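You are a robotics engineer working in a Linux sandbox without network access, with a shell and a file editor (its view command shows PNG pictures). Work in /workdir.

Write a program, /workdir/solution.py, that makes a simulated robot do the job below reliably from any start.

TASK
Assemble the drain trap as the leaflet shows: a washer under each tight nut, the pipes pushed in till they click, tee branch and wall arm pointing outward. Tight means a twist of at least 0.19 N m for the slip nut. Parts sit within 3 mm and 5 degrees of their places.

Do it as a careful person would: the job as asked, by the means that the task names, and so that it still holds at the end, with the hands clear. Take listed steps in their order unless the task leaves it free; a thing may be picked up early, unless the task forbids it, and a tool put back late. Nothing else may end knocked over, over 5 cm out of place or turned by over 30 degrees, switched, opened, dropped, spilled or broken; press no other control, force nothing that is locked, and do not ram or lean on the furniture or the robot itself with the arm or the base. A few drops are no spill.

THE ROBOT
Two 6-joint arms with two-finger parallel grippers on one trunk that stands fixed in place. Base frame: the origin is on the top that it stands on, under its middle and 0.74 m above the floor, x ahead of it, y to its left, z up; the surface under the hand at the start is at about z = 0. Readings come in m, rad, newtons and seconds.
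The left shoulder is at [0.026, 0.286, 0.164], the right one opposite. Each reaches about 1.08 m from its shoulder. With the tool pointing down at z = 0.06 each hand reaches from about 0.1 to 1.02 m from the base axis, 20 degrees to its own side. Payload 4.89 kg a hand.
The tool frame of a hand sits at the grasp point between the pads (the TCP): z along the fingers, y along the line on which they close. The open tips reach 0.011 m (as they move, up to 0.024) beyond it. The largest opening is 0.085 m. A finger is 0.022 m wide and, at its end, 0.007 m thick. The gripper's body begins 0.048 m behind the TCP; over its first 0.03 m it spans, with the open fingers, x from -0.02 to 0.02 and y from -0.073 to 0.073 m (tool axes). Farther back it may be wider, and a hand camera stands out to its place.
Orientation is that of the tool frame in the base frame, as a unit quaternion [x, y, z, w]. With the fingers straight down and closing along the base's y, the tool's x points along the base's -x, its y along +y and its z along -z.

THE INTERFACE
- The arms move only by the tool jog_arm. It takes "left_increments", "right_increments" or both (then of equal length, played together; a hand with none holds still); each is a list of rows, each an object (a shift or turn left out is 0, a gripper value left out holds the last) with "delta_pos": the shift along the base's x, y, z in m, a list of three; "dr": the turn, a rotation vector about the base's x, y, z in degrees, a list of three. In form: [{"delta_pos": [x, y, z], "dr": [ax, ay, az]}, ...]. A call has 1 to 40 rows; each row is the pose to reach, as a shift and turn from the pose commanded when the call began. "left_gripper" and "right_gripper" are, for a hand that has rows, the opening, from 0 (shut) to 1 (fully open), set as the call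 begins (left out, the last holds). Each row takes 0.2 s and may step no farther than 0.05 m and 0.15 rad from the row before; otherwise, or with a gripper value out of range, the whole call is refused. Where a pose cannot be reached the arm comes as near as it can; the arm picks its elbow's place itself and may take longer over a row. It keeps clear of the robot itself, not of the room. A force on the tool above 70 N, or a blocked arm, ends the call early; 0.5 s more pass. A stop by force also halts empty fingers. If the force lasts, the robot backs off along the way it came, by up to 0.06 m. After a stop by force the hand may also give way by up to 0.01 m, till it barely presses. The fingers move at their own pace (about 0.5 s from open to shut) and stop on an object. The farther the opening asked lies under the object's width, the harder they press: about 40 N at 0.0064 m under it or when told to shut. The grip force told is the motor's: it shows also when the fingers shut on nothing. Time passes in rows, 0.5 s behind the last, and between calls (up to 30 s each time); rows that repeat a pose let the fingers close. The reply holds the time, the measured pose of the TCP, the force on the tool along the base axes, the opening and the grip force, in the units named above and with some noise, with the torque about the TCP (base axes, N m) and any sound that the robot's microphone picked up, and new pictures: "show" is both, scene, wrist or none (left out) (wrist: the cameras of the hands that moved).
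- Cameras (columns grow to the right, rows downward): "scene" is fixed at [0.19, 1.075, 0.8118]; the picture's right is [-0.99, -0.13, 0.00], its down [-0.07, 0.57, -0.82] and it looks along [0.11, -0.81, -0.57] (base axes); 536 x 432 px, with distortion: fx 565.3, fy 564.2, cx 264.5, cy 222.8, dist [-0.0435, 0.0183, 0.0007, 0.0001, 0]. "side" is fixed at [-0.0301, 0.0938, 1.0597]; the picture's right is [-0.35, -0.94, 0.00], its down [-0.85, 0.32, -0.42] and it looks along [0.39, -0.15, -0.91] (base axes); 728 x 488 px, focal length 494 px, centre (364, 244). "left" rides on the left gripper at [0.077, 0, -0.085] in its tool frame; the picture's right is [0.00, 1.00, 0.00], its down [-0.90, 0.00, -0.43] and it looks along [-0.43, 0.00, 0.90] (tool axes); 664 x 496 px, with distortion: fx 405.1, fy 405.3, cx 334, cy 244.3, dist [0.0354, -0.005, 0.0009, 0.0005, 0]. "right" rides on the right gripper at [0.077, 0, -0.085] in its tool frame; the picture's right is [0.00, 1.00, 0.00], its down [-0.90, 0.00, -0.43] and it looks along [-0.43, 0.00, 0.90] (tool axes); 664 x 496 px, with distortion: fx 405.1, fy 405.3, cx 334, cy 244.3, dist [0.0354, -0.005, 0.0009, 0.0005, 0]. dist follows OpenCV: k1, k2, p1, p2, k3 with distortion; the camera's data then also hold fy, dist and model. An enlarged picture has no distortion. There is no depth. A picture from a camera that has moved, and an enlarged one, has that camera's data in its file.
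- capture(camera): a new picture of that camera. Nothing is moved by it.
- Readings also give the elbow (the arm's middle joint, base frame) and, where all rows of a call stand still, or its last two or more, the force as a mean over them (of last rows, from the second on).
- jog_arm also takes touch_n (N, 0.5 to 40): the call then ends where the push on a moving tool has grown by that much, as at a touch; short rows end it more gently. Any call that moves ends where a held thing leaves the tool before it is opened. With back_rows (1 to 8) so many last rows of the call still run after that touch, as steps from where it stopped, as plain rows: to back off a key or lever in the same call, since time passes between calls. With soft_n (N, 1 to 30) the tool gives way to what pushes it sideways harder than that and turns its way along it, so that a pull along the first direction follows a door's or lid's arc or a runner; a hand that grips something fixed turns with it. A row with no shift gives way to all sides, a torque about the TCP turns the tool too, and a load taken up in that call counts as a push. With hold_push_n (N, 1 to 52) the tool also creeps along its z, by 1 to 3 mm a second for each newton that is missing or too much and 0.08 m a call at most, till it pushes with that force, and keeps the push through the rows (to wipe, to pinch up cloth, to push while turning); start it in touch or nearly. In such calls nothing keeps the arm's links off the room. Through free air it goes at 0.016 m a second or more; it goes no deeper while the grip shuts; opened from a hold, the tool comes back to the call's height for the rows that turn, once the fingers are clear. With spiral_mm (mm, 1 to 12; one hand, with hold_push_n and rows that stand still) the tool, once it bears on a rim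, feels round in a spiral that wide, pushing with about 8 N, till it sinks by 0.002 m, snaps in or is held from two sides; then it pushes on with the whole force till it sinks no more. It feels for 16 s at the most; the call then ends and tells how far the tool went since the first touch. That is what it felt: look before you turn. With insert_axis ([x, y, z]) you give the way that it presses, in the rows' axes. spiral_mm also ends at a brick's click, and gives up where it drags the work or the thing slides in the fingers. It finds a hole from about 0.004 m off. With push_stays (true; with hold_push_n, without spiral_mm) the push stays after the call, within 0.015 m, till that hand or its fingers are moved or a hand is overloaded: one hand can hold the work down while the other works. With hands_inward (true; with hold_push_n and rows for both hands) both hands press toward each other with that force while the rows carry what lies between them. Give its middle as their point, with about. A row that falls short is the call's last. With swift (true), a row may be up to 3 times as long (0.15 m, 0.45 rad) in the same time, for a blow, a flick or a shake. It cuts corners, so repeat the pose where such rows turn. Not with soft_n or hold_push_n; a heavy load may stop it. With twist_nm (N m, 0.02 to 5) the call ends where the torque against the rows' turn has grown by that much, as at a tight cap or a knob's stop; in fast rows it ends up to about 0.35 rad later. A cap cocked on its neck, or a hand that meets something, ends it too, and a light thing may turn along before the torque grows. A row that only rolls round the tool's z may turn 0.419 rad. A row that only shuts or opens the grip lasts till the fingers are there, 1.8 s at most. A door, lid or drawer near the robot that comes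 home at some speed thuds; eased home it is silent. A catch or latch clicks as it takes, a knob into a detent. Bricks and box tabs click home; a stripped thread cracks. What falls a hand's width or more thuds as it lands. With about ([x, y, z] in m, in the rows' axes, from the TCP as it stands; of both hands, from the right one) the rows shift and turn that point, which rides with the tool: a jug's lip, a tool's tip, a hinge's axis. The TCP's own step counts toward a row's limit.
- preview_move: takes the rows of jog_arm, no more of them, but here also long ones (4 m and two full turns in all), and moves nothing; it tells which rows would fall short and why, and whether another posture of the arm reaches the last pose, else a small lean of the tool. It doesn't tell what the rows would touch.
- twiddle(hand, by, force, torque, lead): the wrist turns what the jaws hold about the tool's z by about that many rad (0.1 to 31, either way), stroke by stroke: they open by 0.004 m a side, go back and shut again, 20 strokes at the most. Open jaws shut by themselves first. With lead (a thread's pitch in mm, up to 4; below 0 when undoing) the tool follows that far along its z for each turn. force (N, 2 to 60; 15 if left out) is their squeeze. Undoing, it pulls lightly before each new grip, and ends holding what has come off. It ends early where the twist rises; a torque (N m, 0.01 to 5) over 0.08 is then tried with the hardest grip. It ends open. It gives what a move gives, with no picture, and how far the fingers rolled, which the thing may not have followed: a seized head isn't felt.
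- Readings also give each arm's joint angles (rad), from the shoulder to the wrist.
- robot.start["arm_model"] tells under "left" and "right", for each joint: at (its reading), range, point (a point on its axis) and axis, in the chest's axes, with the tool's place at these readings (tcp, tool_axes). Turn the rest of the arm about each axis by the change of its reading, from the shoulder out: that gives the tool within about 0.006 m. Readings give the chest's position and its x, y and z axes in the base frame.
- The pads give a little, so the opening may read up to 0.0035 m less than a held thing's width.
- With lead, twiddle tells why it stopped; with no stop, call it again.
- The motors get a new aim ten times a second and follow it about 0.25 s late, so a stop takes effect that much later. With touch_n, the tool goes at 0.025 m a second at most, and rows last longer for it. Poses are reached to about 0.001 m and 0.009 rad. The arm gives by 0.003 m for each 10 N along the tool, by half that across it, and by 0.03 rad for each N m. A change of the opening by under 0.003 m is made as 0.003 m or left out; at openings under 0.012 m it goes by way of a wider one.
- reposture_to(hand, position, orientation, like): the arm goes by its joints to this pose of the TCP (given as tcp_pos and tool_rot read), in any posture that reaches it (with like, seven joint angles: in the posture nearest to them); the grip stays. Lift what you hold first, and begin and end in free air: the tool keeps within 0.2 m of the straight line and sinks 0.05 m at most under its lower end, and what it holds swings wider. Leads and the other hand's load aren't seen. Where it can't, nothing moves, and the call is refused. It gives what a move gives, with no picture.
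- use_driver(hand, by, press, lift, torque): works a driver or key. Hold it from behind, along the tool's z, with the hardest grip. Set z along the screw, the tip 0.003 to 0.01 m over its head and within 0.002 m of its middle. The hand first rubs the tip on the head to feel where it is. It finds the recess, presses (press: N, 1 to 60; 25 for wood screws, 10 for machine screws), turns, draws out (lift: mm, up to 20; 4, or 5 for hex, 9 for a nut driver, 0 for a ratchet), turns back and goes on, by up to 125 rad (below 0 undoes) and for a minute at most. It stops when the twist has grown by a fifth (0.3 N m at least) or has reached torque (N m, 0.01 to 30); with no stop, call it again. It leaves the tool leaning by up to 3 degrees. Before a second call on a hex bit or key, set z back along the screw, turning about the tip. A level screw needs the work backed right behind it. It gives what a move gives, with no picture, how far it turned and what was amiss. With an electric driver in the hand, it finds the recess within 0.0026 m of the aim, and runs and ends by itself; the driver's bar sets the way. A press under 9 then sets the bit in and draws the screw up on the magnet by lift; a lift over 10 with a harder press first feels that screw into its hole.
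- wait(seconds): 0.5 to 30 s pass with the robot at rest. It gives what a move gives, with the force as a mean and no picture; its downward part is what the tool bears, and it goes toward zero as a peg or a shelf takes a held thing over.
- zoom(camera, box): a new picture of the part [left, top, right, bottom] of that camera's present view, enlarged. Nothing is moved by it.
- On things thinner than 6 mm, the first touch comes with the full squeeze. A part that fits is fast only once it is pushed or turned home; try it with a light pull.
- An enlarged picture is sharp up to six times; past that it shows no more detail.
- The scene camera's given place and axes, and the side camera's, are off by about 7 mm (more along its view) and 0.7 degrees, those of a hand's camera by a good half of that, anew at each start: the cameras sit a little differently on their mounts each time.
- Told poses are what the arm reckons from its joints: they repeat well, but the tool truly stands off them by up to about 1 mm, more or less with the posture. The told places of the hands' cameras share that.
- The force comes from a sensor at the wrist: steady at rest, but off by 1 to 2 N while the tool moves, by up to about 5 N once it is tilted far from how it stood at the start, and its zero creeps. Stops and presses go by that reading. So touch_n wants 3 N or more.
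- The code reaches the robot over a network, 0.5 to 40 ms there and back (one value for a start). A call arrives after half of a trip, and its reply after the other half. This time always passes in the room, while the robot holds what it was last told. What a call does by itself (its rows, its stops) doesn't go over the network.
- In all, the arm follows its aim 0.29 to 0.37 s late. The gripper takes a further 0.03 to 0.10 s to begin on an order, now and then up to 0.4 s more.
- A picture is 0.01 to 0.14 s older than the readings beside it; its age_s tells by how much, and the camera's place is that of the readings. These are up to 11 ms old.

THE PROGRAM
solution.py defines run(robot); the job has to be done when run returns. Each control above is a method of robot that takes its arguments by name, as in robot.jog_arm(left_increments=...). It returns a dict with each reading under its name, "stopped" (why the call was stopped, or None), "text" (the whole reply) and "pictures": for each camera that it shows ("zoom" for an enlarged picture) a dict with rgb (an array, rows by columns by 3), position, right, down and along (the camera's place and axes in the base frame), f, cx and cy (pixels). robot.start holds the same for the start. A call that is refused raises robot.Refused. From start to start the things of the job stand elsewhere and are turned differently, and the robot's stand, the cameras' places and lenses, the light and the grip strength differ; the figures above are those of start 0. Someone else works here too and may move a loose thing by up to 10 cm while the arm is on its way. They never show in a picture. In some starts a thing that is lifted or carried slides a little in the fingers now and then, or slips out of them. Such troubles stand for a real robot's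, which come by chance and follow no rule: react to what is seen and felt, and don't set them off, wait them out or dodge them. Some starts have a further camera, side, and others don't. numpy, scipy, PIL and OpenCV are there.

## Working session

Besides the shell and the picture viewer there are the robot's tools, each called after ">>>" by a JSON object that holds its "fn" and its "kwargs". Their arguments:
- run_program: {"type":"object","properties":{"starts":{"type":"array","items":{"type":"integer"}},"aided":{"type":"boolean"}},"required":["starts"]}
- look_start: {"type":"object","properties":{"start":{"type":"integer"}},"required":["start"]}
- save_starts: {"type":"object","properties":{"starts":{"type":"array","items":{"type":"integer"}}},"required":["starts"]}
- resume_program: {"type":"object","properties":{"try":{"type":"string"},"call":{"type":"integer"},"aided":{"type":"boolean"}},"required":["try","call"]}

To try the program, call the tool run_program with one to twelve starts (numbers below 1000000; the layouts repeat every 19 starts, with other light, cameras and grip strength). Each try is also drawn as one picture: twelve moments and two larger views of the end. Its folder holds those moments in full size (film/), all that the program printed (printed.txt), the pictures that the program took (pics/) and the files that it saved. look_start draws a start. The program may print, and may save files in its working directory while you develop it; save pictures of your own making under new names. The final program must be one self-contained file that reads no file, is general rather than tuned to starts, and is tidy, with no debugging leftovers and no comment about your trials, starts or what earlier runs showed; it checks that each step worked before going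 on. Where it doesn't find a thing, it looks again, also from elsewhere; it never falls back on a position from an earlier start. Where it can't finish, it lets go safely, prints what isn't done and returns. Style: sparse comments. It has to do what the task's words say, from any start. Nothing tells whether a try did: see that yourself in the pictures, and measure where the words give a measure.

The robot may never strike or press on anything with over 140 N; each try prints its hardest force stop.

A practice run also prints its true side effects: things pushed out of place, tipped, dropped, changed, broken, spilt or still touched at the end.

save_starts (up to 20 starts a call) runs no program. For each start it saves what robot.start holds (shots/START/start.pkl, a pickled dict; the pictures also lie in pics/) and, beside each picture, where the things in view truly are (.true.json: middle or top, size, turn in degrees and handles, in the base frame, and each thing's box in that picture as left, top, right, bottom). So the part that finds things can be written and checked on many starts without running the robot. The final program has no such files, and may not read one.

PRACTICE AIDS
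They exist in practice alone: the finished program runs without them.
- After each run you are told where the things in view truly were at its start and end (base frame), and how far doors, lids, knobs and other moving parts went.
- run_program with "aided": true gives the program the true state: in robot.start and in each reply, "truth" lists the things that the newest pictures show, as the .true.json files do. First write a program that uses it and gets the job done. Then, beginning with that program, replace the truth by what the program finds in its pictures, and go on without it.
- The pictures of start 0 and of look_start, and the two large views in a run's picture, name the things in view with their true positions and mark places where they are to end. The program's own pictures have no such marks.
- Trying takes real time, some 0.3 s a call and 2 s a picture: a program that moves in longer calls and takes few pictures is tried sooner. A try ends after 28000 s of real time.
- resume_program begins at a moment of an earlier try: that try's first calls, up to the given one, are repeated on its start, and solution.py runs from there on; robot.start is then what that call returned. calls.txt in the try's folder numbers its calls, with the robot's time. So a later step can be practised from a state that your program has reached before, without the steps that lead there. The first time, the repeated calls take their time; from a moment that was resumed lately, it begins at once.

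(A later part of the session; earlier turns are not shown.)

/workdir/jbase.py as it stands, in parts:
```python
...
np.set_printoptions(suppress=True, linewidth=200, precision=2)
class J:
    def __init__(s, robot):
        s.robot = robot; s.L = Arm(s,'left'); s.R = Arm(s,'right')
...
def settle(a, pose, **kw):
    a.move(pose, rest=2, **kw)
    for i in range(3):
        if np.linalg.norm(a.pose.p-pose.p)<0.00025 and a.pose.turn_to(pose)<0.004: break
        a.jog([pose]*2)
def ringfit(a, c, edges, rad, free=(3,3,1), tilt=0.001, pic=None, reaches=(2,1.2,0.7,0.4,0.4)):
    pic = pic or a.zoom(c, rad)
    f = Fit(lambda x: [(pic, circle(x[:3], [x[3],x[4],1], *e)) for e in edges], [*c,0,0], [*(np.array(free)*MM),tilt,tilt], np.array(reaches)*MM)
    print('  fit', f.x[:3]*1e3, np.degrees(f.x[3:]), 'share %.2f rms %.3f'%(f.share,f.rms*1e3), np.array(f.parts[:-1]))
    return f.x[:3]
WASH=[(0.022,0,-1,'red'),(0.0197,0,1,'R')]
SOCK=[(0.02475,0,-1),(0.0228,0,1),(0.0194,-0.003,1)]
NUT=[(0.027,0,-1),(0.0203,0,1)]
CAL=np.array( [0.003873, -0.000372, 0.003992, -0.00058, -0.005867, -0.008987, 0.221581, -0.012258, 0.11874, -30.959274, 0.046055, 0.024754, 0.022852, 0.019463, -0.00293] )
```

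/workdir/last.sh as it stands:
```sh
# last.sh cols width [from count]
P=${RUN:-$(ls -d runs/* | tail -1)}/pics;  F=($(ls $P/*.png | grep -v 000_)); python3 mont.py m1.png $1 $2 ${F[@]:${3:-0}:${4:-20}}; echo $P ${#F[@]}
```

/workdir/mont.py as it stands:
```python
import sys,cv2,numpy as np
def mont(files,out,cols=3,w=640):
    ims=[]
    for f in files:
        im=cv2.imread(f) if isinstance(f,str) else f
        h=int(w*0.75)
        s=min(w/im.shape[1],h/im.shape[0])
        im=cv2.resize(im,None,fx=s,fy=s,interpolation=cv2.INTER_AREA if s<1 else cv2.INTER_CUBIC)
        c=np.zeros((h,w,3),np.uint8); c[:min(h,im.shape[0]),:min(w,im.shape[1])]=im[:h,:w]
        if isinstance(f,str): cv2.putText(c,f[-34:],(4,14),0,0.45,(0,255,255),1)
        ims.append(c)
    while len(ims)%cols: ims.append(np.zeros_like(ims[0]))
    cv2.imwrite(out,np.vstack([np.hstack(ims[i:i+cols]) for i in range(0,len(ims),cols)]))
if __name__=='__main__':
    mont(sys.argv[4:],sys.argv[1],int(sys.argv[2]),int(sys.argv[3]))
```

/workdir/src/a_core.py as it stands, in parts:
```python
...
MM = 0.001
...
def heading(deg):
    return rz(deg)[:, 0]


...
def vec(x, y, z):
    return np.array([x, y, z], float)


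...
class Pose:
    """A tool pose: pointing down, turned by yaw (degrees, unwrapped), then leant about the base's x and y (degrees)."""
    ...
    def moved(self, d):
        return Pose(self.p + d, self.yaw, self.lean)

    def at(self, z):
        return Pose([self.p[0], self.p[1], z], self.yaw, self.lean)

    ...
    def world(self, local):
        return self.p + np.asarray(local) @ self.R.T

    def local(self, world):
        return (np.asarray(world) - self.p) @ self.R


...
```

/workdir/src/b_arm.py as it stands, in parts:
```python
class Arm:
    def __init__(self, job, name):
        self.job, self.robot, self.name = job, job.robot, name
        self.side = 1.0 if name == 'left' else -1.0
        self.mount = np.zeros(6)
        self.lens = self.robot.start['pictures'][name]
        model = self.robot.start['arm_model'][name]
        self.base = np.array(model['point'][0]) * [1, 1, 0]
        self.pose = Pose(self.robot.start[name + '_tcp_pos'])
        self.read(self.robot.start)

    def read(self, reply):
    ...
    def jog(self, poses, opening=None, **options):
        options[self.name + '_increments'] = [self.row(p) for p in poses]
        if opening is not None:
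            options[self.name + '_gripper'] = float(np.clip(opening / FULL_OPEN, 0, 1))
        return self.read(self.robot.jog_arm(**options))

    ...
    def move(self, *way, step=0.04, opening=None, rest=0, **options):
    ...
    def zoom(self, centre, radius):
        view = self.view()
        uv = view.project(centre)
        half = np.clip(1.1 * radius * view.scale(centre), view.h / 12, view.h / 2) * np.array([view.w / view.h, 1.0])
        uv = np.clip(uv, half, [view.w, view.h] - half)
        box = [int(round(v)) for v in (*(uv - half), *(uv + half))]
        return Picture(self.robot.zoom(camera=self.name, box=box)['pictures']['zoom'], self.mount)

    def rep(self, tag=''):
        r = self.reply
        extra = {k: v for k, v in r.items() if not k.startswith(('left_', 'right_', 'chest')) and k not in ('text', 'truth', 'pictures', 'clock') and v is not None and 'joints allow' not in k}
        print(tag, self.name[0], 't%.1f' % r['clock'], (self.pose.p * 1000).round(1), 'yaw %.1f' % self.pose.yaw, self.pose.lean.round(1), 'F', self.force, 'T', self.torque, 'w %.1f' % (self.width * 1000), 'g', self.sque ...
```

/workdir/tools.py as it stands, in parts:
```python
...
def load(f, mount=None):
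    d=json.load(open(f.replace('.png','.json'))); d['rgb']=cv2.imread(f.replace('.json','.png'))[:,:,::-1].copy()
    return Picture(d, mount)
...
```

View /workdir/m1.png

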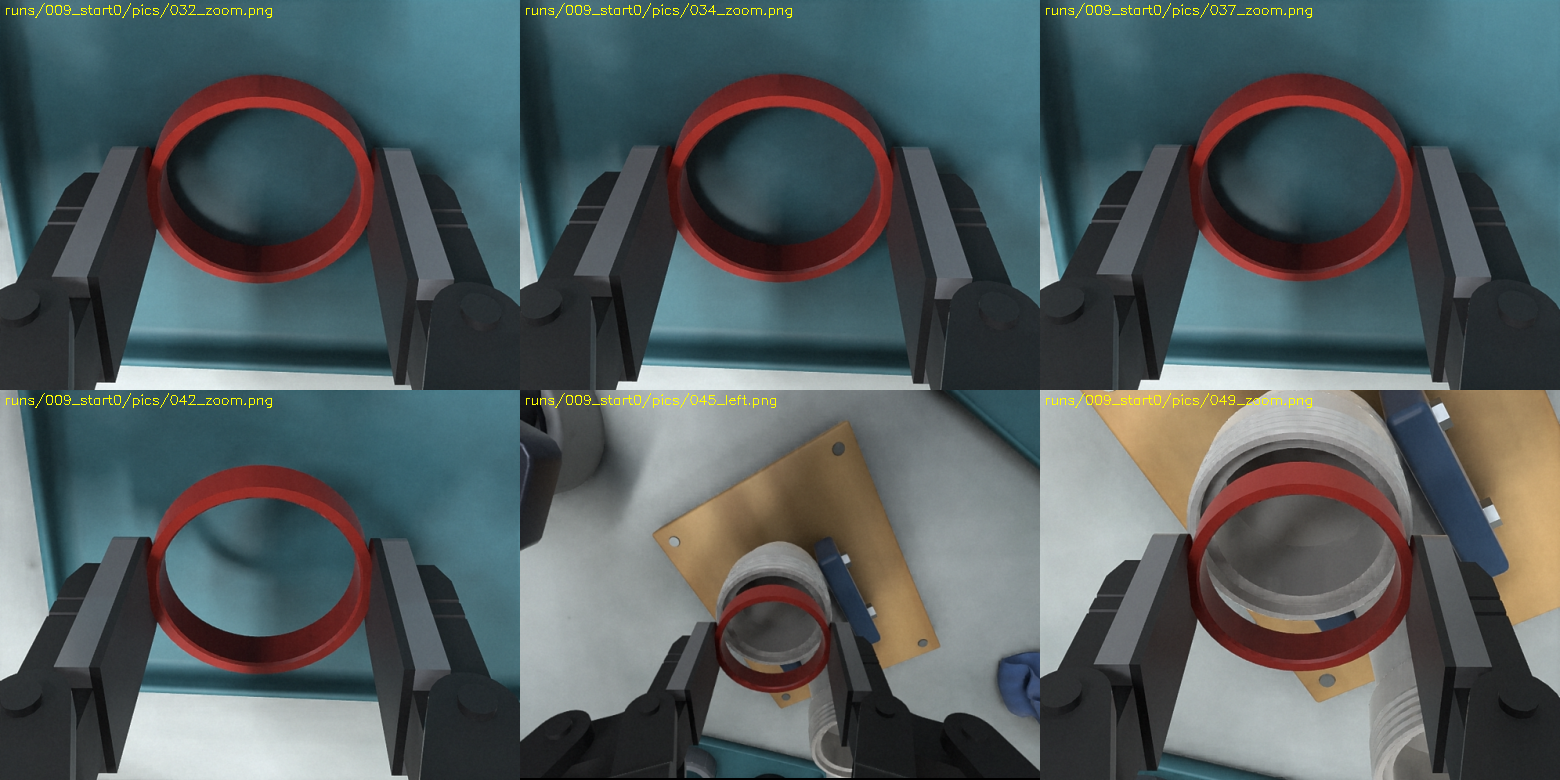

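```bash
cd /workdir && cat > e9.py <<'E'
def run(robot):
    j = J(robot); a = j.L; a.mount = CAL[:6]
    A = CAL[6:9]-0.046*heading(CAL[9])
    a.rep('start'); print(A*1e3)
    def raw(d, n=2, **kw):
        a.read(robot.jog_arm(left_increments=[{'delta_pos':[v*MM for v in d]}]*n, **kw)); a.rep(str(d))
    for d in ([0.3,0,0],[0.3,0,0],[0.3,0,0],[-0.3,0,0],[-0.3,0,0],[-0.3,0,0],[0,0.3,0],[0,0.3,0],[0,0.3,0],[0,-0.3,0],[0,-0.3,0],[0,-0.3,0],[0,0,0]): raw(d)
    pic = a.zoom(a.pose.world([0,0,0.022]),0.04)
    c = ringfit(a, a.pose.world([0,0,0.0175]), WASH, 0.035, tilt=0.1, pic=pic)
    s = ringfit(a, A, SOCK, 0.035, free=(2,2,0.01), pic=pic)
    d = s-c; d[2]=0
    settle(a, Pose(a.pose.p+d, -60).at(0.119+0.009+0.0175+0.002)); a.rep('hover')
    a.zoom(a.pose.world([0,0,0.022]),0.04)
    a.move(a.pose.moved([0,0,-0.01]), step=0.001, touch_n=3); a.rep('touch')
    a.zoom(a.pose.world([0,0,0.022]),0.04)
    a.jog([a.pose]*3, 0.055); a.rep('open')
    a.move(a.pose.at(0.18))
    a.zoom(A,0.04)
E
cat > mk.sh <<'E'
cat src/a_core.py src/b_arm.py src/c_fit.py jbase.py $1 > solution.py
E
bash mk.sh e9.py
```

```text
(no output)
```

>>> {"fn": "resume_program", "kwargs": {"try": "009_start0", "call": 40, "aided": true}}

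```text
start 0: the program crashed; ended at 57 s after 0 calls; force stops 0; side effects: trap washer2 is still touched; picture: runs/010_start0/film.png
truly, at the start (base frame, m): clamped trap bend middle [0.221, -0.011, 0.059], turned -31.0 degrees; slip washer middle [0.251, 0.341, 0.009], turned -92.0 degrees; slip washer middle [0.248, 0.269, 0.009], turned -92.0 degrees; slip washer middle [0.245, 0.197, 0.009], turned -92.0 degrees; slip nut middle [0.228, -0.259, 0.014], turned -78.0 degrees; slip nut middle [0.245, -0.337, 0.014], turned -78.0 degrees; baffle tee middle [0.343, 0.299, 0.059], turned -92.0 degrees; wall arm middle [0.334, -0.306, 0.059], turned -78.0 degrees; slip nut middle [0.261, -0.414, 0.014], turned -78.0 degrees; tailpiece middle [0.338, 0.195, 0.047], turned -92.0 degrees; blue work t-shirt middle [0.527, 0.099, 0.04], its own corners (two of the hem, then the upper outer ends) [[0.41, 0.109, 0.002], [0.538, 0.117, 0.002], [0.426, -0.005, 0.002], [0.454, 0.169, 0.001]], the middle of its top edge [0.661, 0.075, 0.005], 13% lying open; drain trap leaflet middle [0.525, -0.3, 0.133], turned -90.0 degrees; slip washer tray middle [0.296, 0.267, 0.015], turned -92.0 degrees; folded work t-shirt middle [0.529, -0.671, 0.037], turned -89.0 degrees; folded work t-shirt middle [0.546, -0.666, 0.017], turned -91.0 degrees; shirt board middle [0.535, -0.667, 0.004], turned -90.0 degrees
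truly, at the end (base frame, m): clamped trap bend middle [0.221, -0.011, 0.059], turned -31.0 degrees; slip washer middle [0.251, 0.341, 0.009], turned -92.0 degrees; slip washer middle [0.248, 0.269, 0.009], turned -92.0 degrees; slip washer middle [0.183, 0.013, 0.132], turned -63.0 degrees; slip nut middle [0.228, -0.259, 0.014], turned -78.0 degrees; slip nut middle [0.245, -0.337, 0.014], turned -78.0 degrees; baffle tee middle [0.343, 0.299, 0.059], turned -92.0 degrees; wall arm middle [0.334, -0.306, 0.059], turned -78.0 degrees; slip nut middle [0.261, -0.414, 0.014], turned -78.0 degrees; tailpiece middle [0.338, 0.195, 0.047], turned -92.0 degrees; slip washer tray middle [0.296, 0.267, 0.015], turned -92.0 degrees; blue work t-shirt middle [0.527, 0.099, 0.04], its own corners (two of the hem, then the upper outer ends) [[0.41, 0.109, 0.002], [0.538, 0.117, 0.002], [0.426, -0.005, 0.002], [0.454, 0.169, 0.001]], the middle of its top edge [0.661, 0.075, 0.005], 13% lying open; grinding chamber leaflet middle [0.629, -0.115, 0.813], turned -90.0 degrees; slip nut tray middle [0.288, -0.328, 0.038], turned -78.0 degrees
Traceback (most recent call last):
  File "solution.py", line 334, in run
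    j = J(robot); a = j.L; a.mount = CAL[:6]
  File "solution.py", line 308, in __init__
    s.robot = robot; s.L = Arm(s,'left'); s.R = Arm(s,'right')
                           ~~~^^^^^^^^^^
  File "solution.py", line 131, in __init__
    self.lens = self.robot.start['pictures'][name]
                ~~~~~~~~~~~~~~~~~~~~~~~~~~~~^^^^^^
KeyError: 'left'
```

```bash
cd /workdir && python3 - <<'E'
import pickle
d=pickle.load(open('shots/0/start.pkl','rb'))
print(d['arm_model']); print(d.keys()); print({k:v for k,v in d['pictures']['left'].items() if k!='rgb'})
s=open('jbase.py').read()
s=s.replace("""        s.robot = robot; s.L""","""        patch(robot)
        s.robot = robot; s.L""")
s=s.replace("class J:","""def patch(robot):
    st = robot.start
    if 'arm_model' not in st: st['arm_model'] = MODEL0
    st.setdefault('pictures', {})
    for n in ('left','right'):
        if n not in st['pictures']: st['pictures'][n] = robot.capture(camera=n)['pictures'][n]
MODEL0 = %r
class J:""" % d['arm_model'])
open('jbase.py','w').write(s)
E
bash mk.sh e9.py
```

```text
{'left': {'at': [0.24836, 0.0829, 0.0, 1.55125, 1.63433, 1.56923, 0.24731], 'range': [[-2.96706, 2.96706], [-1.65806, 1.95477], [0.0, 0.0], [0.03491, 2.86234], [-1.15192, 4.76475], [-2.96706, 2.96706], [-3.05433, 3.05433]], 'point': [[0.06, 0.42, 0.0], [0.0261, 0.2862, 0.0], [0.0261, 0.2862, 0.0], [0.0924, 0.4046, 0.4236], [0.4716, 0.3084, 0.3988], [0.4404, 0.1853, 0.3988], [0.5373, 0.1606, 0.2988]], 'axis': [[0.0, 0.0, -1.0], [0.2458, 0.9693, 0.0], [0.0, 0.0, 0.0], [0.2458, 0.9693, 0.0], [-0.2458, -0.9693, 0.0], [0.9693, -0.2458, 0.0002], [0.0002, 0.0015, 1.0]], 'slides': [False, False, False, False, False, False, False], 'tcp': [0.5373, 0.1604, 0.1567], 'tool_axes': [[-1.0, 0.001, 0.0001], [0.001, 1.0, -0.0015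], [-0.0002, -0.0015, -1.0]]}, 'right': {'at': [-0.19181, 0.0548, 0.0, 1.52105, 1.57673, 1.57237, -0.19251], 'range': [[-2.96706, 2.96706], [-1.65806, 1.95477], [0.0, 0.0], [0.03491, 2.86234], [-1.15192, 4.76475], [-2.96706, 2.96706], [-3.05433, 3.05433]], 'point': [[0.06, -0.42, 0.0], [0.0863, -0.2845, 0.0], [0.0863, -0.2845, 0.0], [0.0842, -0.4176, 0.4244], [0.469, -0.4923, 0.4224], [0.4932, -0.3676, 0.4224], [0.5914, -0.3869, 0.3225]], 'axis': [[0.0, 0.0, 1.0], [0.1907, 0.9817, 0.0], [0.0, 0.0, 0.0], [0.1907, 0.9817, 0.0], [-0.1907, -0.9817, 0.0], [-0.9817, 0.1907, -0.0009], [0.0006, -0.0017, -1.0]], 'slides': [False, False, False, False, False, False, False], 'tcp': [0.5915, -0.3871, 0.1805], 'tool_axes': [[-1.0, -0.0007, -0.0006], [-0.0007, 1.0, -0.0017], [0.0006, -0.0017, -1.0]]}}
dict_keys(['stopped', 'text', 'clock', 'left_tcp_pos', 'left_tool_rot', 'left_wrist_force', 'left_torque', 'left_grip_width', 'left_gripper_force', 'left_joint angles', 'left_elbow', 'right_tcp_pos', 'right_tool_rot', 'right_wrist_force', 'right_torque', 'right_grip_width', 'right_gripper_force', 'right_joint angles', 'right_elbow', 'chest position', 'chest axes', 'pictures', 'arm_model'])
{'position': array([0.4612, 0.1604, 0.4061]), 'right': array([ 1.4e-03,  1.0e+00, -4.0e-04]), 'down': array([ 0.9028, -0.0011,  0.4301]), 'along': array([ 0.4301, -0.0011, -0.9028]), 'f': 405.1, 'cx': 334.0, 'cy': 244.3, 'fy': 405.3, 'dist': array([ 0.0354, -0.005 ,  0.0009,  0.0005,  0.    ]), 'model': 'radial', 'age_s': 0.039}
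```

>>> {"fn": "resume_program", "kwargs": {"try": "009_start0", "call": 40, "aided": true}}

```text
start 0: the program ran to its end; ended at 81 s after 26 calls; force stops 0; side effects: none; picture: runs/011_start0/film.png
truly, at the start (base frame, m): clamped trap bend middle [0.221, -0.011, 0.059], turned -31.0 degrees; slip washer middle [0.251, 0.341, 0.009], turned -92.0 degrees; slip washer middle [0.248, 0.269, 0.009], turned -92.0 degrees; slip washer middle [0.245, 0.197, 0.009], turned -92.0 degrees; slip nut middle [0.228, -0.259, 0.014], turned -78.0 degrees; slip nut middle [0.245, -0.337, 0.014], turned -78.0 degrees; baffle tee middle [0.343, 0.299, 0.059], turned -92.0 degrees; wall arm middle [0.334, -0.306, 0.059], turned -78.0 degrees; slip nut middle [0.261, -0.414, 0.014], turned -78.0 degrees; tailpiece middle [0.338, 0.195, 0.047], turned -92.0 degrees; blue work t-shirt middle [0.527, 0.099, 0.04], its own corners (two of the hem, then the upper outer ends) [[0.41, 0.109, 0.002], [0.538, 0.117, 0.002], [0.426, -0.005, 0.002], [0.454, 0.169, 0.001]], the middle of its top edge [0.661, 0.075, 0.005], 13% lying open; drain trap leaflet middle [0.525, -0.3, 0.133], turned -90.0 degrees; slip washer tray middle [0.296, 0.267, 0.015], turned -92.0 degrees; folded work t-shirt middle [0.529, -0.671, 0.037], turned -89.0 degrees; folded work t-shirt middle [0.546, -0.666, 0.017], turned -91.0 degrees; shirt board middle [0.535, -0.667, 0.004], turned -90.0 degrees
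truly, at the end (base frame, m): clamped trap bend middle [0.221, -0.011, 0.059], turned -31.0 degrees; slip washer middle [0.251, 0.341, 0.009], turned -92.0 degrees; slip washer middle [0.248, 0.269, 0.009], turned -92.0 degrees; slip washer middle [0.182, 0.013, 0.12], turned -63.0 degrees; slip nut middle [0.228, -0.259, 0.014], turned -78.0 degrees; slip nut middle [0.245, -0.337, 0.014], turned -78.0 degrees; baffle tee middle [0.343, 0.299, 0.059], turned -92.0 degrees; wall arm middle [0.334, -0.306, 0.059], turned -78.0 degrees; slip nut middle [0.261, -0.414, 0.014], turned -78.0 degrees; tailpiece middle [0.338, 0.195, 0.047], turned -92.0 degrees; slip washer tray middle [0.296, 0.267, 0.015], turned -92.0 degrees; grinding chamber leaflet middle [0.629, -0.115, 0.813], turned -90.0 degrees; blue work t-shirt middle [0.527, 0.099, 0.04], its own corners (two of the hem, then the upper outer ends) [[0.41, 0.109, 0.002], [0.538, 0.117, 0.002], [0.426, -0.005, 0.002], [0.454, 0.169, 0.001]], the middle of its top edge [0.661, 0.075, 0.005], 13% lying open; slip nut tray middle [0.288, -0.328, 0.038], turned -78.0 degrees
tcp': [0.5915, -0.3871, 0.1805], 'tool_axes': [[-1.0, -0.0007, -0.0006], [-0.0007, 1.0, -0.0017], [0.0006, -0.0017, -1.0]]}}}
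[182.13  11.41 118.74]
[0.3, 0, 0] l t58.2 [182.7  11.6 153.4] yaw -60.3 [-0.2  0.1] F [0.1 0.2 0. ] T [-0.05  0.    0.  ] w 44.2 g 38.7 {}
[0.3, 0, 0] l t59.2 [182.7  11.6 153.4] yaw -60.3 [-0.2  0.1] F [0.  0.2 0.1] T [-0.04 -0.01  0.01] w 44.2 g 38.1 {}
[0.3, 0, 0] l t60.3 [183.6  11.6 153.3] yaw -60.3 [-0.2  0.1] F [0.1 0.6 0.4] T [-0.09  0.01  0.01] w 44.2 g 38.1 {}
[-0.3, 0, 0] l t61.4 [183.6  11.7 153.3] yaw -60.3 [-0.2  0.1] F [0.2 0.5 0.3] T [-0.08  0.03  0.01] w 44.2 g 38.1 {}
[-0.3, 0, 0] l t62.5 [182.6  11.5 153.4] yaw -60.3 [-0.2  0.1] F [0.  0.4 0.1] T [-0.09  0.    0.01] w 44.2 g 38.2 {}
[-0.3, 0, 0] l t63.6 [182.7  11.5 153.4] yaw -60.3 [-0.2  0.1] F [0.  0.4 0.2] T [-0.08  0.    0.01] w 44.2 g 38.3 {}
[0, 0.3, 0] l t64.7 [182.7  11.5 153.4] yaw -60.3 [-0.2  0.1] F [0.1 0.5 0.3] T [-0.08  0.01  0.02] w 44.2 g 38.5 {}
[0, 0.3, 0] l t65.8 [182.7  11.5 153.4] yaw -60.3 [-0.2  0.1] F [0.1 0.7 0. ] T [-0.11  0.01  0.01] w 44.2 g 38.2 {}
[0, 0.3, 0] l t66.9 [182.5  12.7 153.3] yaw -60.3 [-0.2  0.1] F [-0.1  0.4  0.3] T [-0.08 -0.02  0.  ] w 44.2 g 38.0 {}
[0, -0.3, 0] l t68.0 [182.5  12.7 153.2] yaw -60.3 [-0.2  0.1] F [0.  0.3 0.1] T [-0.06 -0.01  0.  ] w 44.2 g 38.0 {}
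[0, -0.3, 0] l t69.0 [182.8  11.5 153.2] yaw -60.3 [-0.2  0.1] F [-0.2  0.5  0.3] T [-0.08 -0.02  0.  ] w 44.2 g 38.8 {}
[0, -0.3, 0] l t70.1 [182.8  11.5 153.2] yaw -60.3 [-0.2  0.1] F [-0.2  0.4  0.1] T [-0.08 -0.03  0.  ] w 44.2 g 38.7 {}
[0, 0, 0] l t71.2 [182.8  11.5 153.2] yaw -60.3 [-0.2  0.1] F [0.  0.5 0.1] T [-0.09 -0.01 -0.01] w 44.2 g 38.5 {}
  fit [183.43  11.2  135.89] [0.1  2.67] share 0.50 rms 0.101 [0.71]
  fit [182.46  11.3  118.74] [-0.  0.] share 0.61 rms 0.094 [0.29 0.82]
hover l t75.8 [182.   11.4 147.5] yaw -60.3 [-0.1 -0.5] F [-0.4  0.1 -0.1] T [-0.03 -0.07 -0.03] w 44.2 g 38.3 {}
touch l t78.2 [181.9  11.3 141.1] yaw -60.3 [-0.1 -0.5] F [-0.2  0.   0.8] T [-0.03 -0.06  0.  ] w 44.2 g 38.1 {'stopped': "stopped in row 9 (left hand): the force on the tool changed by as much as was asked; the commanded pose now lies on the row's line, as far along as the tool got", 'stopped in row 9 (left hand)': "the force on the tool changed by as much as was asked; the commanded pose now lies on the row's line, as far along as the tool got"}
open l t79.8 [181.9  11.3 141.1] yaw -60.3 [-0.1 -0.5] F [0.  0.1 0.3] T [-0.04 -0.02  0.  ] w 54.7 g 0.0 {}
```

```bash
cd /workdir && sed -i "s/and 'joints allow' not in k}/and 'joints allow' not in k and not k.startswith(('stopped in','arm_model'))}\n        if 'stopped' in extra: extra['stopped'] = extra['stopped'][:90]/" src/b_arm.py && cat > e10.py <<'E'
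def run(robot):
    j = J(robot); a = j.L; a.mount = CAL[:6]
    A = CAL[6:9]-0.046*heading(CAL[9])
    N = vec(0.228,-0.259,0.024)
    a.move(a.pose.at(0.2), Pose([0.228,-0.259,0.2],-90), opening=0.075)
    settle(a, Pose([*N[:2],0.09],-90)); a.rep('above')
    N = ringfit(a, N, NUT, 0.04, free=(3,3,0.01))
    settle(a, Pose([N[0]-0.0006,N[1],0.030],-90)); a.rep('grasp')
    a.jog([a.pose]*4, 0.048); a.rep('closed')
    a.zoom(N,0.04)
    a.move(a.pose.at(0.19), Pose([*A[:2],0.19],-60))
    settle(a, Pose([*A[:2],0.125+0.026+0.008],-60)); a.rep('hover')
    pic = a.zoom(a.pose.world([0,0,0.016]),0.045)
    c = ringfit(a, a.pose.world([0,0.0006,0.006]), NUT, 0.035, tilt=0.1, pic=pic); print(a.pose.local(c)*1e3)
    d = A-c; d[2]=0
    settle(a, Pose(a.pose.p+d, -60).at(0.125+0.026+0.002)); a.rep('hover')
    a.move(a.pose.moved([0,0,-0.025]), step=0.001, touch_n=3); a.rep('touch')
    a.zoom(a.pose.world([0,0,0.016]),0.045)
    print([ (t['name'],t['centre']) for t in a.reply.get('truth',[])])
E
bash mk.sh e10.py; tail -3 runs/011_start0/calls.txt
```

```text
64 79.8 s jog_arm
65 80.6 s jog_arm
66 80.7 s zoom
```

>>> {"fn": "resume_program", "kwargs": {"try": "011_start0", "call": 65, "aided": true}}

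```text
start 0: the program ran to its end; ended at 110 s after 26 calls; force stops 0; side effects: trap nut0 is still touched; picture: runs/012_start0/film.png
truly, at the start (base frame, m): clamped trap bend middle [0.221, -0.011, 0.059], turned -31.0 degrees; slip washer middle [0.251, 0.341, 0.009], turned -92.0 degrees; slip washer middle [0.248, 0.269, 0.009], turned -92.0 degrees; slip washer middle [0.245, 0.197, 0.009], turned -92.0 degrees; slip nut middle [0.228, -0.259, 0.014], turned -78.0 degrees; slip nut middle [0.245, -0.337, 0.014], turned -78.0 degrees; baffle tee middle [0.343, 0.299, 0.059], turned -92.0 degrees; wall arm middle [0.334, -0.306, 0.059], turned -78.0 degrees; slip nut middle [0.261, -0.414, 0.014], turned -78.0 degrees; tailpiece middle [0.338, 0.195, 0.047], turned -92.0 degrees; blue work t-shirt middle [0.527, 0.099, 0.04], its own corners (two of the hem, then the upper outer ends) [[0.41, 0.109, 0.002], [0.538, 0.117, 0.002], [0.426, -0.005, 0.002], [0.454, 0.169, 0.001]], the middle of its top edge [0.661, 0.075, 0.005], 13% lying open; drain trap leaflet middle [0.525, -0.3, 0.133], turned -90.0 degrees; slip washer tray middle [0.296, 0.267, 0.015], turned -92.0 degrees; folded work t-shirt middle [0.529, -0.671, 0.037], turned -89.0 degrees; folded work t-shirt middle [0.546, -0.666, 0.017], turned -91.0 degrees; shirt board middle [0.535, -0.667, 0.004], turned -90.0 degrees
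truly, at the end (base frame, m): clamped trap bend middle [0.221, -0.012, 0.059], turned -31.0 degrees; slip washer middle [0.251, 0.341, 0.009], turned -92.0 degrees; slip washer middle [0.248, 0.269, 0.009], turned -92.0 degrees; slip washer middle [0.182, 0.013, 0.12], turned -63.0 degrees; slip nut middle [0.182, 0.012, 0.123], turned -46.0 degrees; slip nut middle [0.245, -0.337, 0.014], turned -78.0 degrees; baffle tee middle [0.343, 0.299, 0.059], turned -92.0 degrees; wall arm middle [0.334, -0.306, 0.059], turned -78.0 degrees; slip nut middle [0.261, -0.414, 0.014], turned -78.0 degrees; tailpiece middle [0.338, 0.195, 0.047], turned -92.0 degrees; slip washer tray middle [0.296, 0.267, 0.015], turned -92.0 degrees; blue work t-shirt middle [0.527, 0.099, 0.04], its own corners (two of the hem, then the upper outer ends) [[0.41, 0.109, 0.002], [0.538, 0.117, 0.002], [0.426, -0.005, 0.002], [0.454, 0.169, 0.001]], the middle of its top edge [0.661, 0.075, 0.005], 13% lying open; grinding chamber leaflet middle [0.629, -0.115, 0.813], turned -90.0 degrees; slip nut tray middle [0.288, -0.328, 0.038], turned -78.0 degrees
above l t88.1 [ 227.4 -259.1   89.6] yaw -90.3 [ 0.2 -0. ] F [0.  0.5 0.1] T [-0.08  0.   -0.01] w 74.9 g 0.2 {}
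  fit [ 227.72 -260.08   24.  ] [ 0. -0.] share 0.30 rms 0.104 [0.11]
grasp l t92.9 [ 227.3 -259.7   30.7] yaw -90.2 [0.2 0.1] F [0.1 0.4 0.3] T [-0.08  0.03 -0.02] w 74.9 g 0.1 {}
closed l t94.8 [ 227.2 -259.7   30.8] yaw -90.2 [0.1 0.1] F [ 0.1 -0.2  0.6] T [-0.01 -0.01 -0.02] w 55.7 g 38.8 {}
hover l t102.3 [181.7  11.5 159. ] yaw -60.3 [ 0. -0.] F [-0.1  0.2 -0.4] T [-0.06  0.    0.  ] w 55.7 g 39.3 {}
  fit [181.95  12.11 152.93] [ 1.2  -2.32] share 0.35 rms 0.102 [0.14]
[0.4  0.52 6.07]
hover l t106.8 [181.6  10.5 153.2] yaw -59.7 [ 0. -0.] F [0.4 0.3 0.1] T [-0.06  0.04 -0.01] w 55.7 g 38.4 {}
touch l t110.3 [181.5  11.3 140.3] yaw -59.7 [ 0. -0.] F [ 0.1  0.2 -2.1] T [-0.03  0.02 -0.01] w 55.0 g 37.6 {'stopped': 'stopped in row 15 (left hand): the force on the tool changed by as much as was asked; the '}
[('clamped trap bend', [0.221, -0.012, 0.059]), ('slip washer', [0.251, 0.341, 0.009]), ('slip washer', [0.248, 0.269, 0.009]), ('slip washer', [0.182, 0.013, 0.12]), ('slip nut', [0.182, 0.012, 0.123]), ('slip nut', [0.245, -0.337, 0.014]), ('baffle tee', [0.343, 0.299, 0.059]), ('wall arm', [0.334, -0.306, 0.059]), ('slip nut', [0.261, -0.414, 0.014]), ('tailpiece', [0.338, 0.195, 0.047]), ('slip washer tray', [0.296, 0.267, 0.015]), ('blue work t-shirt', [0.527, 0.099, 0.04]), ('grinding chamber leaflet', [0.629, -0.115, 0.813]), ('slip nut tray', [0.288, -0.328, 0.038])]
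```

```bash
cd /workdir && bash last.sh 3 600 2 6; tail -3 runs/012_start0/calls.txt; cat runs/012_start0/printed.txt | head -3 | cut -c1-300; ls runs/012_start0
```

```text
runs/012_start0/pics 6
89 106.8 s jog_arm
90 110.3 s jog_arm
91 110.3 s zoom
above l t88.1 [ 227.4 -259.1   89.6] yaw -90.3 [ 0.2 -0. ] F [0.  0.5 0.1] T [-0.08  0.   -0.01] w 74.9 g 0.2 {}
  fit [ 227.72 -260.08   24.  ] [ 0. -0.] share 0.30 rms 0.104 [0.11]
grasp l t92.9 [ 227.3 -259.7   30.7] yaw -90.2 [0.2 0.1] F [0.1 0.4 0.3] T [-0.08  0.03 -0.02] w 74.9 g 0.1 {}
calls.txt
film
film.png
pics
printed.txt
solution.py
```

View /workdir/m1.png

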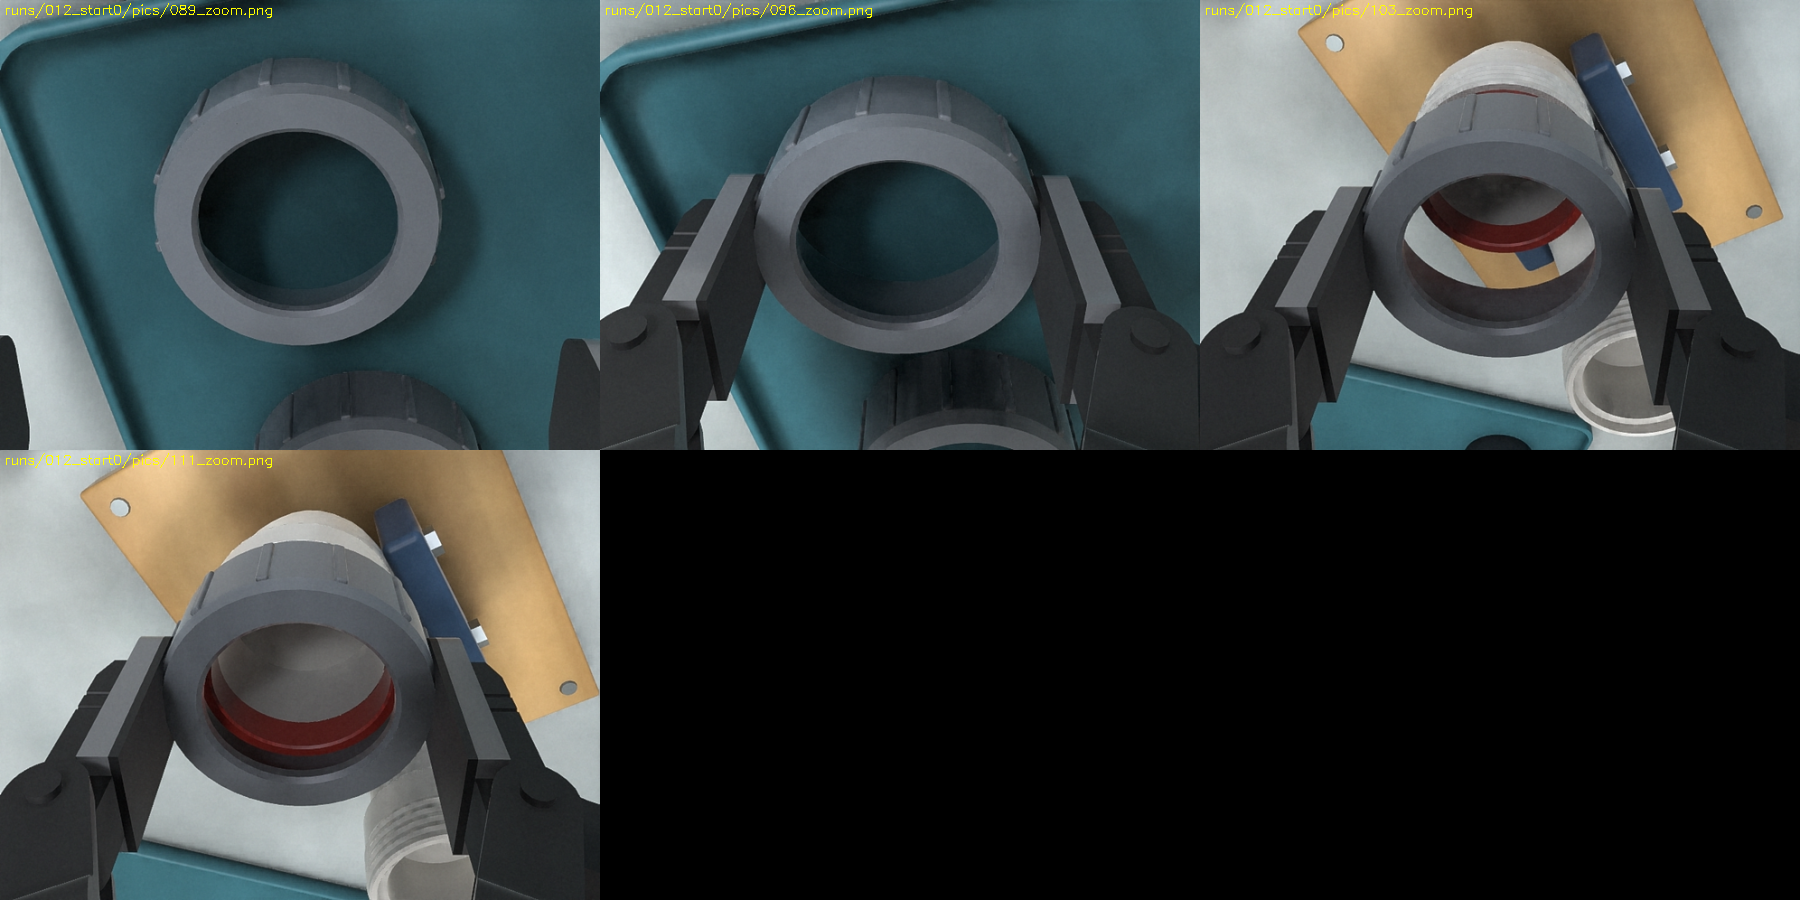

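```bash
cd /workdir && cat >> jbase.py <<'E'

def tru(a, *names):
    r = a.robot.capture(camera=a.name)
    print('   TRUTH', [(t['name'],t['centre'],t['yaw']) for t in r.get('truth',[]) if any(n in t['name'] for n in names) and t['centre'][2]>0.1])
E
cat > e11.py <<'E'
def run(robot):
    j = J(robot); a = j.L; a.mount = CAL[:6]
    a.rep('start'); tru(a,'nut')
    for i in range(5):
        a.read(robot.twiddle(hand='left', by=3.0, force=15, torque=0.3, lead=2.0)); a.rep('tw'); print(a.reply['text'][:330].replace('\n',' | ')); tru(a,'nut')
    print(a.reply['text'])
E
bash mk.sh e11.py
```

```text
(no output)
```

>>> {"fn": "resume_program", "kwargs": {"try": "012_start0", "call": 90, "aided": true}}

```text
start 0: the program ran to its end; ended at 216 s after 13 calls; force stops 0; side effects: none; picture: runs/013_start0/film.png
truly, at the start (base frame, m): clamped trap bend middle [0.221, -0.011, 0.059], turned -31.0 degrees; slip washer middle [0.251, 0.341, 0.009], turned -92.0 degrees; slip washer middle [0.248, 0.269, 0.009], turned -92.0 degrees; slip washer middle [0.245, 0.197, 0.009], turned -92.0 degrees; slip nut middle [0.228, -0.259, 0.014], turned -78.0 degrees; slip nut middle [0.245, -0.337, 0.014], turned -78.0 degrees; baffle tee middle [0.343, 0.299, 0.059], turned -92.0 degrees; wall arm middle [0.334, -0.306, 0.059], turned -78.0 degrees; slip nut middle [0.261, -0.414, 0.014], turned -78.0 degrees; tailpiece middle [0.338, 0.195, 0.047], turned -92.0 degrees; blue work t-shirt middle [0.527, 0.099, 0.04], its own corners (two of the hem, then the upper outer ends) [[0.41, 0.109, 0.002], [0.538, 0.117, 0.002], [0.426, -0.005, 0.002], [0.454, 0.169, 0.001]], the middle of its top edge [0.661, 0.075, 0.005], 13% lying open;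 drain trap leaflet middle [0.525, -0.3, 0.133], turned -90.0 degrees; slip washer tray middle [0.296, 0.267, 0.015], turned -92.0 degrees; folded work t-shirt middle [0.529, -0.671, 0.037], turned -89.0 degrees; folded work t-shirt middle [0.546, -0.666, 0.017], turned -91.0 degrees; shirt board middle [0.535, -0.667, 0.004], turned -90.0 degrees
truly, at the end (base frame, m): clamped trap bend middle [0.22, -0.011, 0.059], turned -31.0 degrees; slip washer middle [0.251, 0.341, 0.009], turned -92.0 degrees; slip washer middle [0.248, 0.269, 0.009], turned -92.0 degrees; slip washer middle [0.181, 0.014, 0.12], turned -63.0 degrees; slip nut middle [0.181, 0.013, 0.117], turned -136.0 degrees; slip nut middle [0.245, -0.337, 0.014], turned -78.0 degrees; baffle tee middle [0.343, 0.299, 0.059], turned -92.0 degrees; wall arm middle [0.334, -0.306, 0.059], turned -78.0 degrees; slip nut middle [0.261, -0.414, 0.014], turned -78.0 degrees; tailpiece middle [0.338, 0.195, 0.047], turned -92.0 degrees; slip washer tray middle [0.296, 0.267, 0.015], turned -92.0 degrees; blue work t-shirt middle [0.527, 0.099, 0.04], its own corners (two of the hem, then the upper outer ends) [[0.41, 0.109, 0.002], [0.538, 0.117, 0.002], [0.426, -0.005, 0.002], [0.454, 0.169, 0.001]], the middle of its top edge [0.661, 0.075, 0.005], 13% lying open; grinding chamber leaflet middle [0.629, -0.115, 0.813], turned -90.0 degrees; slip nut tray middle [0.288, -0.328, 0.038], turned -78.0 degrees
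lled': 3.002, 'strokes': 3}
clock: 168.3 | left_tcp_pos: [0.181, 0.0121, 0.1378] | left_tool_rot: [0.976, 0.216, -0.001, -0.006] | left_wrist_force: [0.1, 0.2, -0.2] | left_mean force: [0.07, 0.19, -0.1] | left_torque: [-0.03, 0.01, -0.01] | left_grip_width: 0.0691 | left_gripper_force: 0.1 | left_joint angles: [0.963, -0.061, 0.0, 2.189, 2.114, 1.573, -1.744] | left_elbow:
   TRUTH [('slip nut', [0.181, 0.013, 0.12], 160.0)]
tw l t192.3 [181.1  12.2 136.8] yaw -146.8 [1.1 0.1] F [-0.2  0.2 -0.3] T [-0.06 -0.04  0.  ] w 69.1 g 0.0 {'fingers rolled': 3.002, 'strokes': 3}
clock: 192.3 | left_tcp_pos: [0.1811, 0.0122, 0.1368] | left_tool_rot: [0.958, 0.286, 0.002, -0.009] | left_wrist_force: [-0.2, 0.2, -0.3] | left_mean force: [-0.12, 0.23, -0.18] | left_torque: [-0.06, -0.04, 0.0] | left_grip_width: 0.0691 | left_gripper_force: 0.0 | left_joint angles: [0.967, -0.056, 0.0, 2.187, 2.114, 1.58, -1.595] | left_elbow
   TRUTH [('slip nut', [0.181, 0.013, 0.118], -11.0)]
tw l t215.8 [180.7  12.7 136.3] yaw -100.6 [ 1.4 -0.5] F [ 0.4  0.2 -0.3] T [-0.05  0.05 -0.01] w 68.8 g 0.1 {'stopped': 'the twist at the wrist rose to the torque asked for', 'fingers rolled': 2.199, 'strokes': 3}
clock: 215.8 | left_tcp_pos: [0.1807, 0.0127, 0.1363] | left_tool_rot: [0.769, 0.639, 0.011, -0.007] | left_wrist_force: [0.4, 0.2, -0.3] | left_mean force: [0.4, 0.31, -0.25] | left_torque: [-0.05, 0.05, -0.01] | left_grip_width: 0.0688 | left_gripper_force: 0.1 | left_joint angles: [0.974, -0.054, 0.0, 2.187, 2.115, 1.592, -0.78] | left_elbow: 
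   TRUTH [('slip nut', [0.181, 0.013, 0.117], -136.0)]
clock: 215.8
left_tcp_pos: [0.1807, 0.0127, 0.1363]
left_tool_rot: [0.769, 0.639, 0.011, -0.007]
left_wrist_force: [0.4, 0.2, -0.3]
left_mean force: [0.4, 0.31, -0.25]
left_torque: [-0.05, 0.05, -0.01]
left_grip_width: 0.0688
left_gripper_force: 0.1
left_joint angles: [0.974, -0.054, 0.0, 2.187, 2.115, 1.592, -0.78]
left_elbow: [0.0409, 0.4351, 0.588]
right_tcp_pos: [0.2501, -0.05, 0.7797]
right_tool_rot: [0.0, 0.932, 0.256, 0.255]
right_wrist_force: [1.1, -0.1, -1.7]
right_mean force: [1.07, -0.02, -1.89]
right_torque: [0.14, -0.08, 0.06]
right_grip_width: 0.0851
right_gripper_force: 0.1
right_joint angles: [0.754, -0.199, 0.0, 0.855, 1.395, 1.548, 0.763]
right_elbow: [-0.0058, -0.4731, 0.5811]
chest position: [0.0, 0.0001, 0.1641]
chest axes: [[1.0, 0.0, 0.0], [0.0, 1.0, 0.0], [0.0, 0.0, 1.0]]
fingers rolled: 2.199
strokes: 3
stopped: the twist at the wrist rose to the torque asked for
```

```bash
cd /workdir && grep -v '^clock' runs/013_start0/printed.txt | head -12 | cut -c1-260; cat runs/013_start0/calls.txt | tail -14; grep -o '"pairs".*' -r runs/013_start0/pics | head -1; python3 -c "
import json,glob
f=sorted(glob.glob('runs/013_start0/pics/*.json'))
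print(f[-3:]); print(open(f[-1]).read()[:1500])"
```

```text
start l t110.3 [181.4  11.3 140.3] yaw -59.7 [ 0. -0.] F [ 0.1  0.2 -2.1] T [-0.03  0.02 -0.01] w 55.0 g 38.1 {'stopped': 'stopped in row 15 (left hand): the force on the tool changed by as much as was asked; the '}
   TRUTH [('slip nut', [0.182, 0.012, 0.123], -46.0)]
tw l t126.9 [181.5  12.2 140. ] yaw -111.5 [-0.2  0. ] F [0.3 0.4 0.1] T [-0.07  0.04 -0.02] w 69.1 g 0.1 {'fingers rolled': 3.002, 'strokes': 3}
   TRUTH [('slip nut', [0.182, 0.012, 0.123], 143.0)]
tw l t144.3 [181.6  12.  138.9] yaw -163.6 [0.2 0.5] F [ 0.2 -0.1  0.7] T [ 0.    0.01 -0.01] w 69.1 g 0.1 {'fingers rolled': 3.002, 'strokes': 3}
   TRUTH [('slip nut', [0.181, 0.013, 0.121], -29.0)]
tw l t168.3 [181.   12.1 137.8] yaw -155.0 [0.6 0.3] F [ 0.1  0.2 -0.2] T [-0.03  0.01 -0.01] w 69.1 g 0.1 {'fingers rolled': 3.002, 'strokes': 3}
   TRUTH [('slip nut', [0.181, 0.013, 0.12], 160.0)]
tw l t192.3 [181.1  12.2 136.8] yaw -146.8 [1.1 0.1] F [-0.2  0.2 -0.3] T [-0.06 -0.04  0.  ] w 69.1 g 0.0 {'fingers rolled': 3.002, 'strokes': 3}
   TRUTH [('slip nut', [0.181, 0.013, 0.118], -11.0)]
tw l t215.8 [180.7  12.7 136.3] yaw -100.6 [ 1.4 -0.5] F [ 0.4  0.2 -0.3] T [-0.05  0.05 -0.01] w 68.8 g 0.1 {'stopped': 'the twist at the wrist rose to the torque asked for', 'fingers rolled': 2.199, 'strokes': 3}
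   TRUTH [('slip nut', [0.181, 0.013, 0.117], -136.0)]
90 110.3 s jog_arm
91 110.3 s capture
92 110.3 s capture
93 110.3 s capture
94 126.9 s twiddle
95 126.9 s capture
96 144.3 s twiddle
97 144.3 s capture
98 168.3 s twiddle
99 168.3 s capture
100 192.3 s twiddle
101 192.4 s capture
102 215.8 s twiddle
103 215.8 s capture
['runs/013_start0/pics/124_left.json', 'runs/013_start0/pics/127_left.json', 'runs/013_start0/pics/130_left.json']
{"position": [0.1949, 0.0858, 0.2235], "right": [0.9829, -0.1841, 0.0037], "down": [-0.1698, -0.8983, 0.4052], "along": [-0.0714, -0.3989, -0.9143], "f": 405.1, "cx": 334.0, "cy": 244.3, "fy": 405.3, "dist": [0.0354, -0.005, 0.0009, 0.0005, 0], "model": "radial", "age_s": 0.027}
```

View /workdir/runs/013_start0/film.png

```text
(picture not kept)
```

```bash
cd /workdir && cat >> jbase.py <<'E'

def tr(a, *names):
    return [(t['name'][-4:],t['centre'],t['yaw']) for t in a.reply.get('truth',[]) if any(n in t['name'] for n in names) and (t['centre'][2]>0.1 or 'trap' in t['name'])]
def roll(a, deg, n=3, **kw):
    ax = a.pose.R[:,2]
    return a.read(a.robot.jog_arm(**{a.name+'_increments':[{'dr':[float(v) for v in ax*deg]}]*n}, **kw))
E
cat > e12.py <<'E'
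def run(robot):
    j = J(robot); a = j.L; a.mount = CAL[:6]
    a.jog([a.pose]*4, 0.045); a.rep('grip')
    for i in range(40):
        roll(a, 2 if i<12 else 5); r=a.reply
        print(i, 'yaw %.1f'%a.pose.yaw, a.force, a.torque, a.width, tr(a,'nut','trap'), [k for k in r if 'sound' in k or 'heard' in k], r['stopped'])
E
bash mk.sh e12.py
```

```text
(no output)
```

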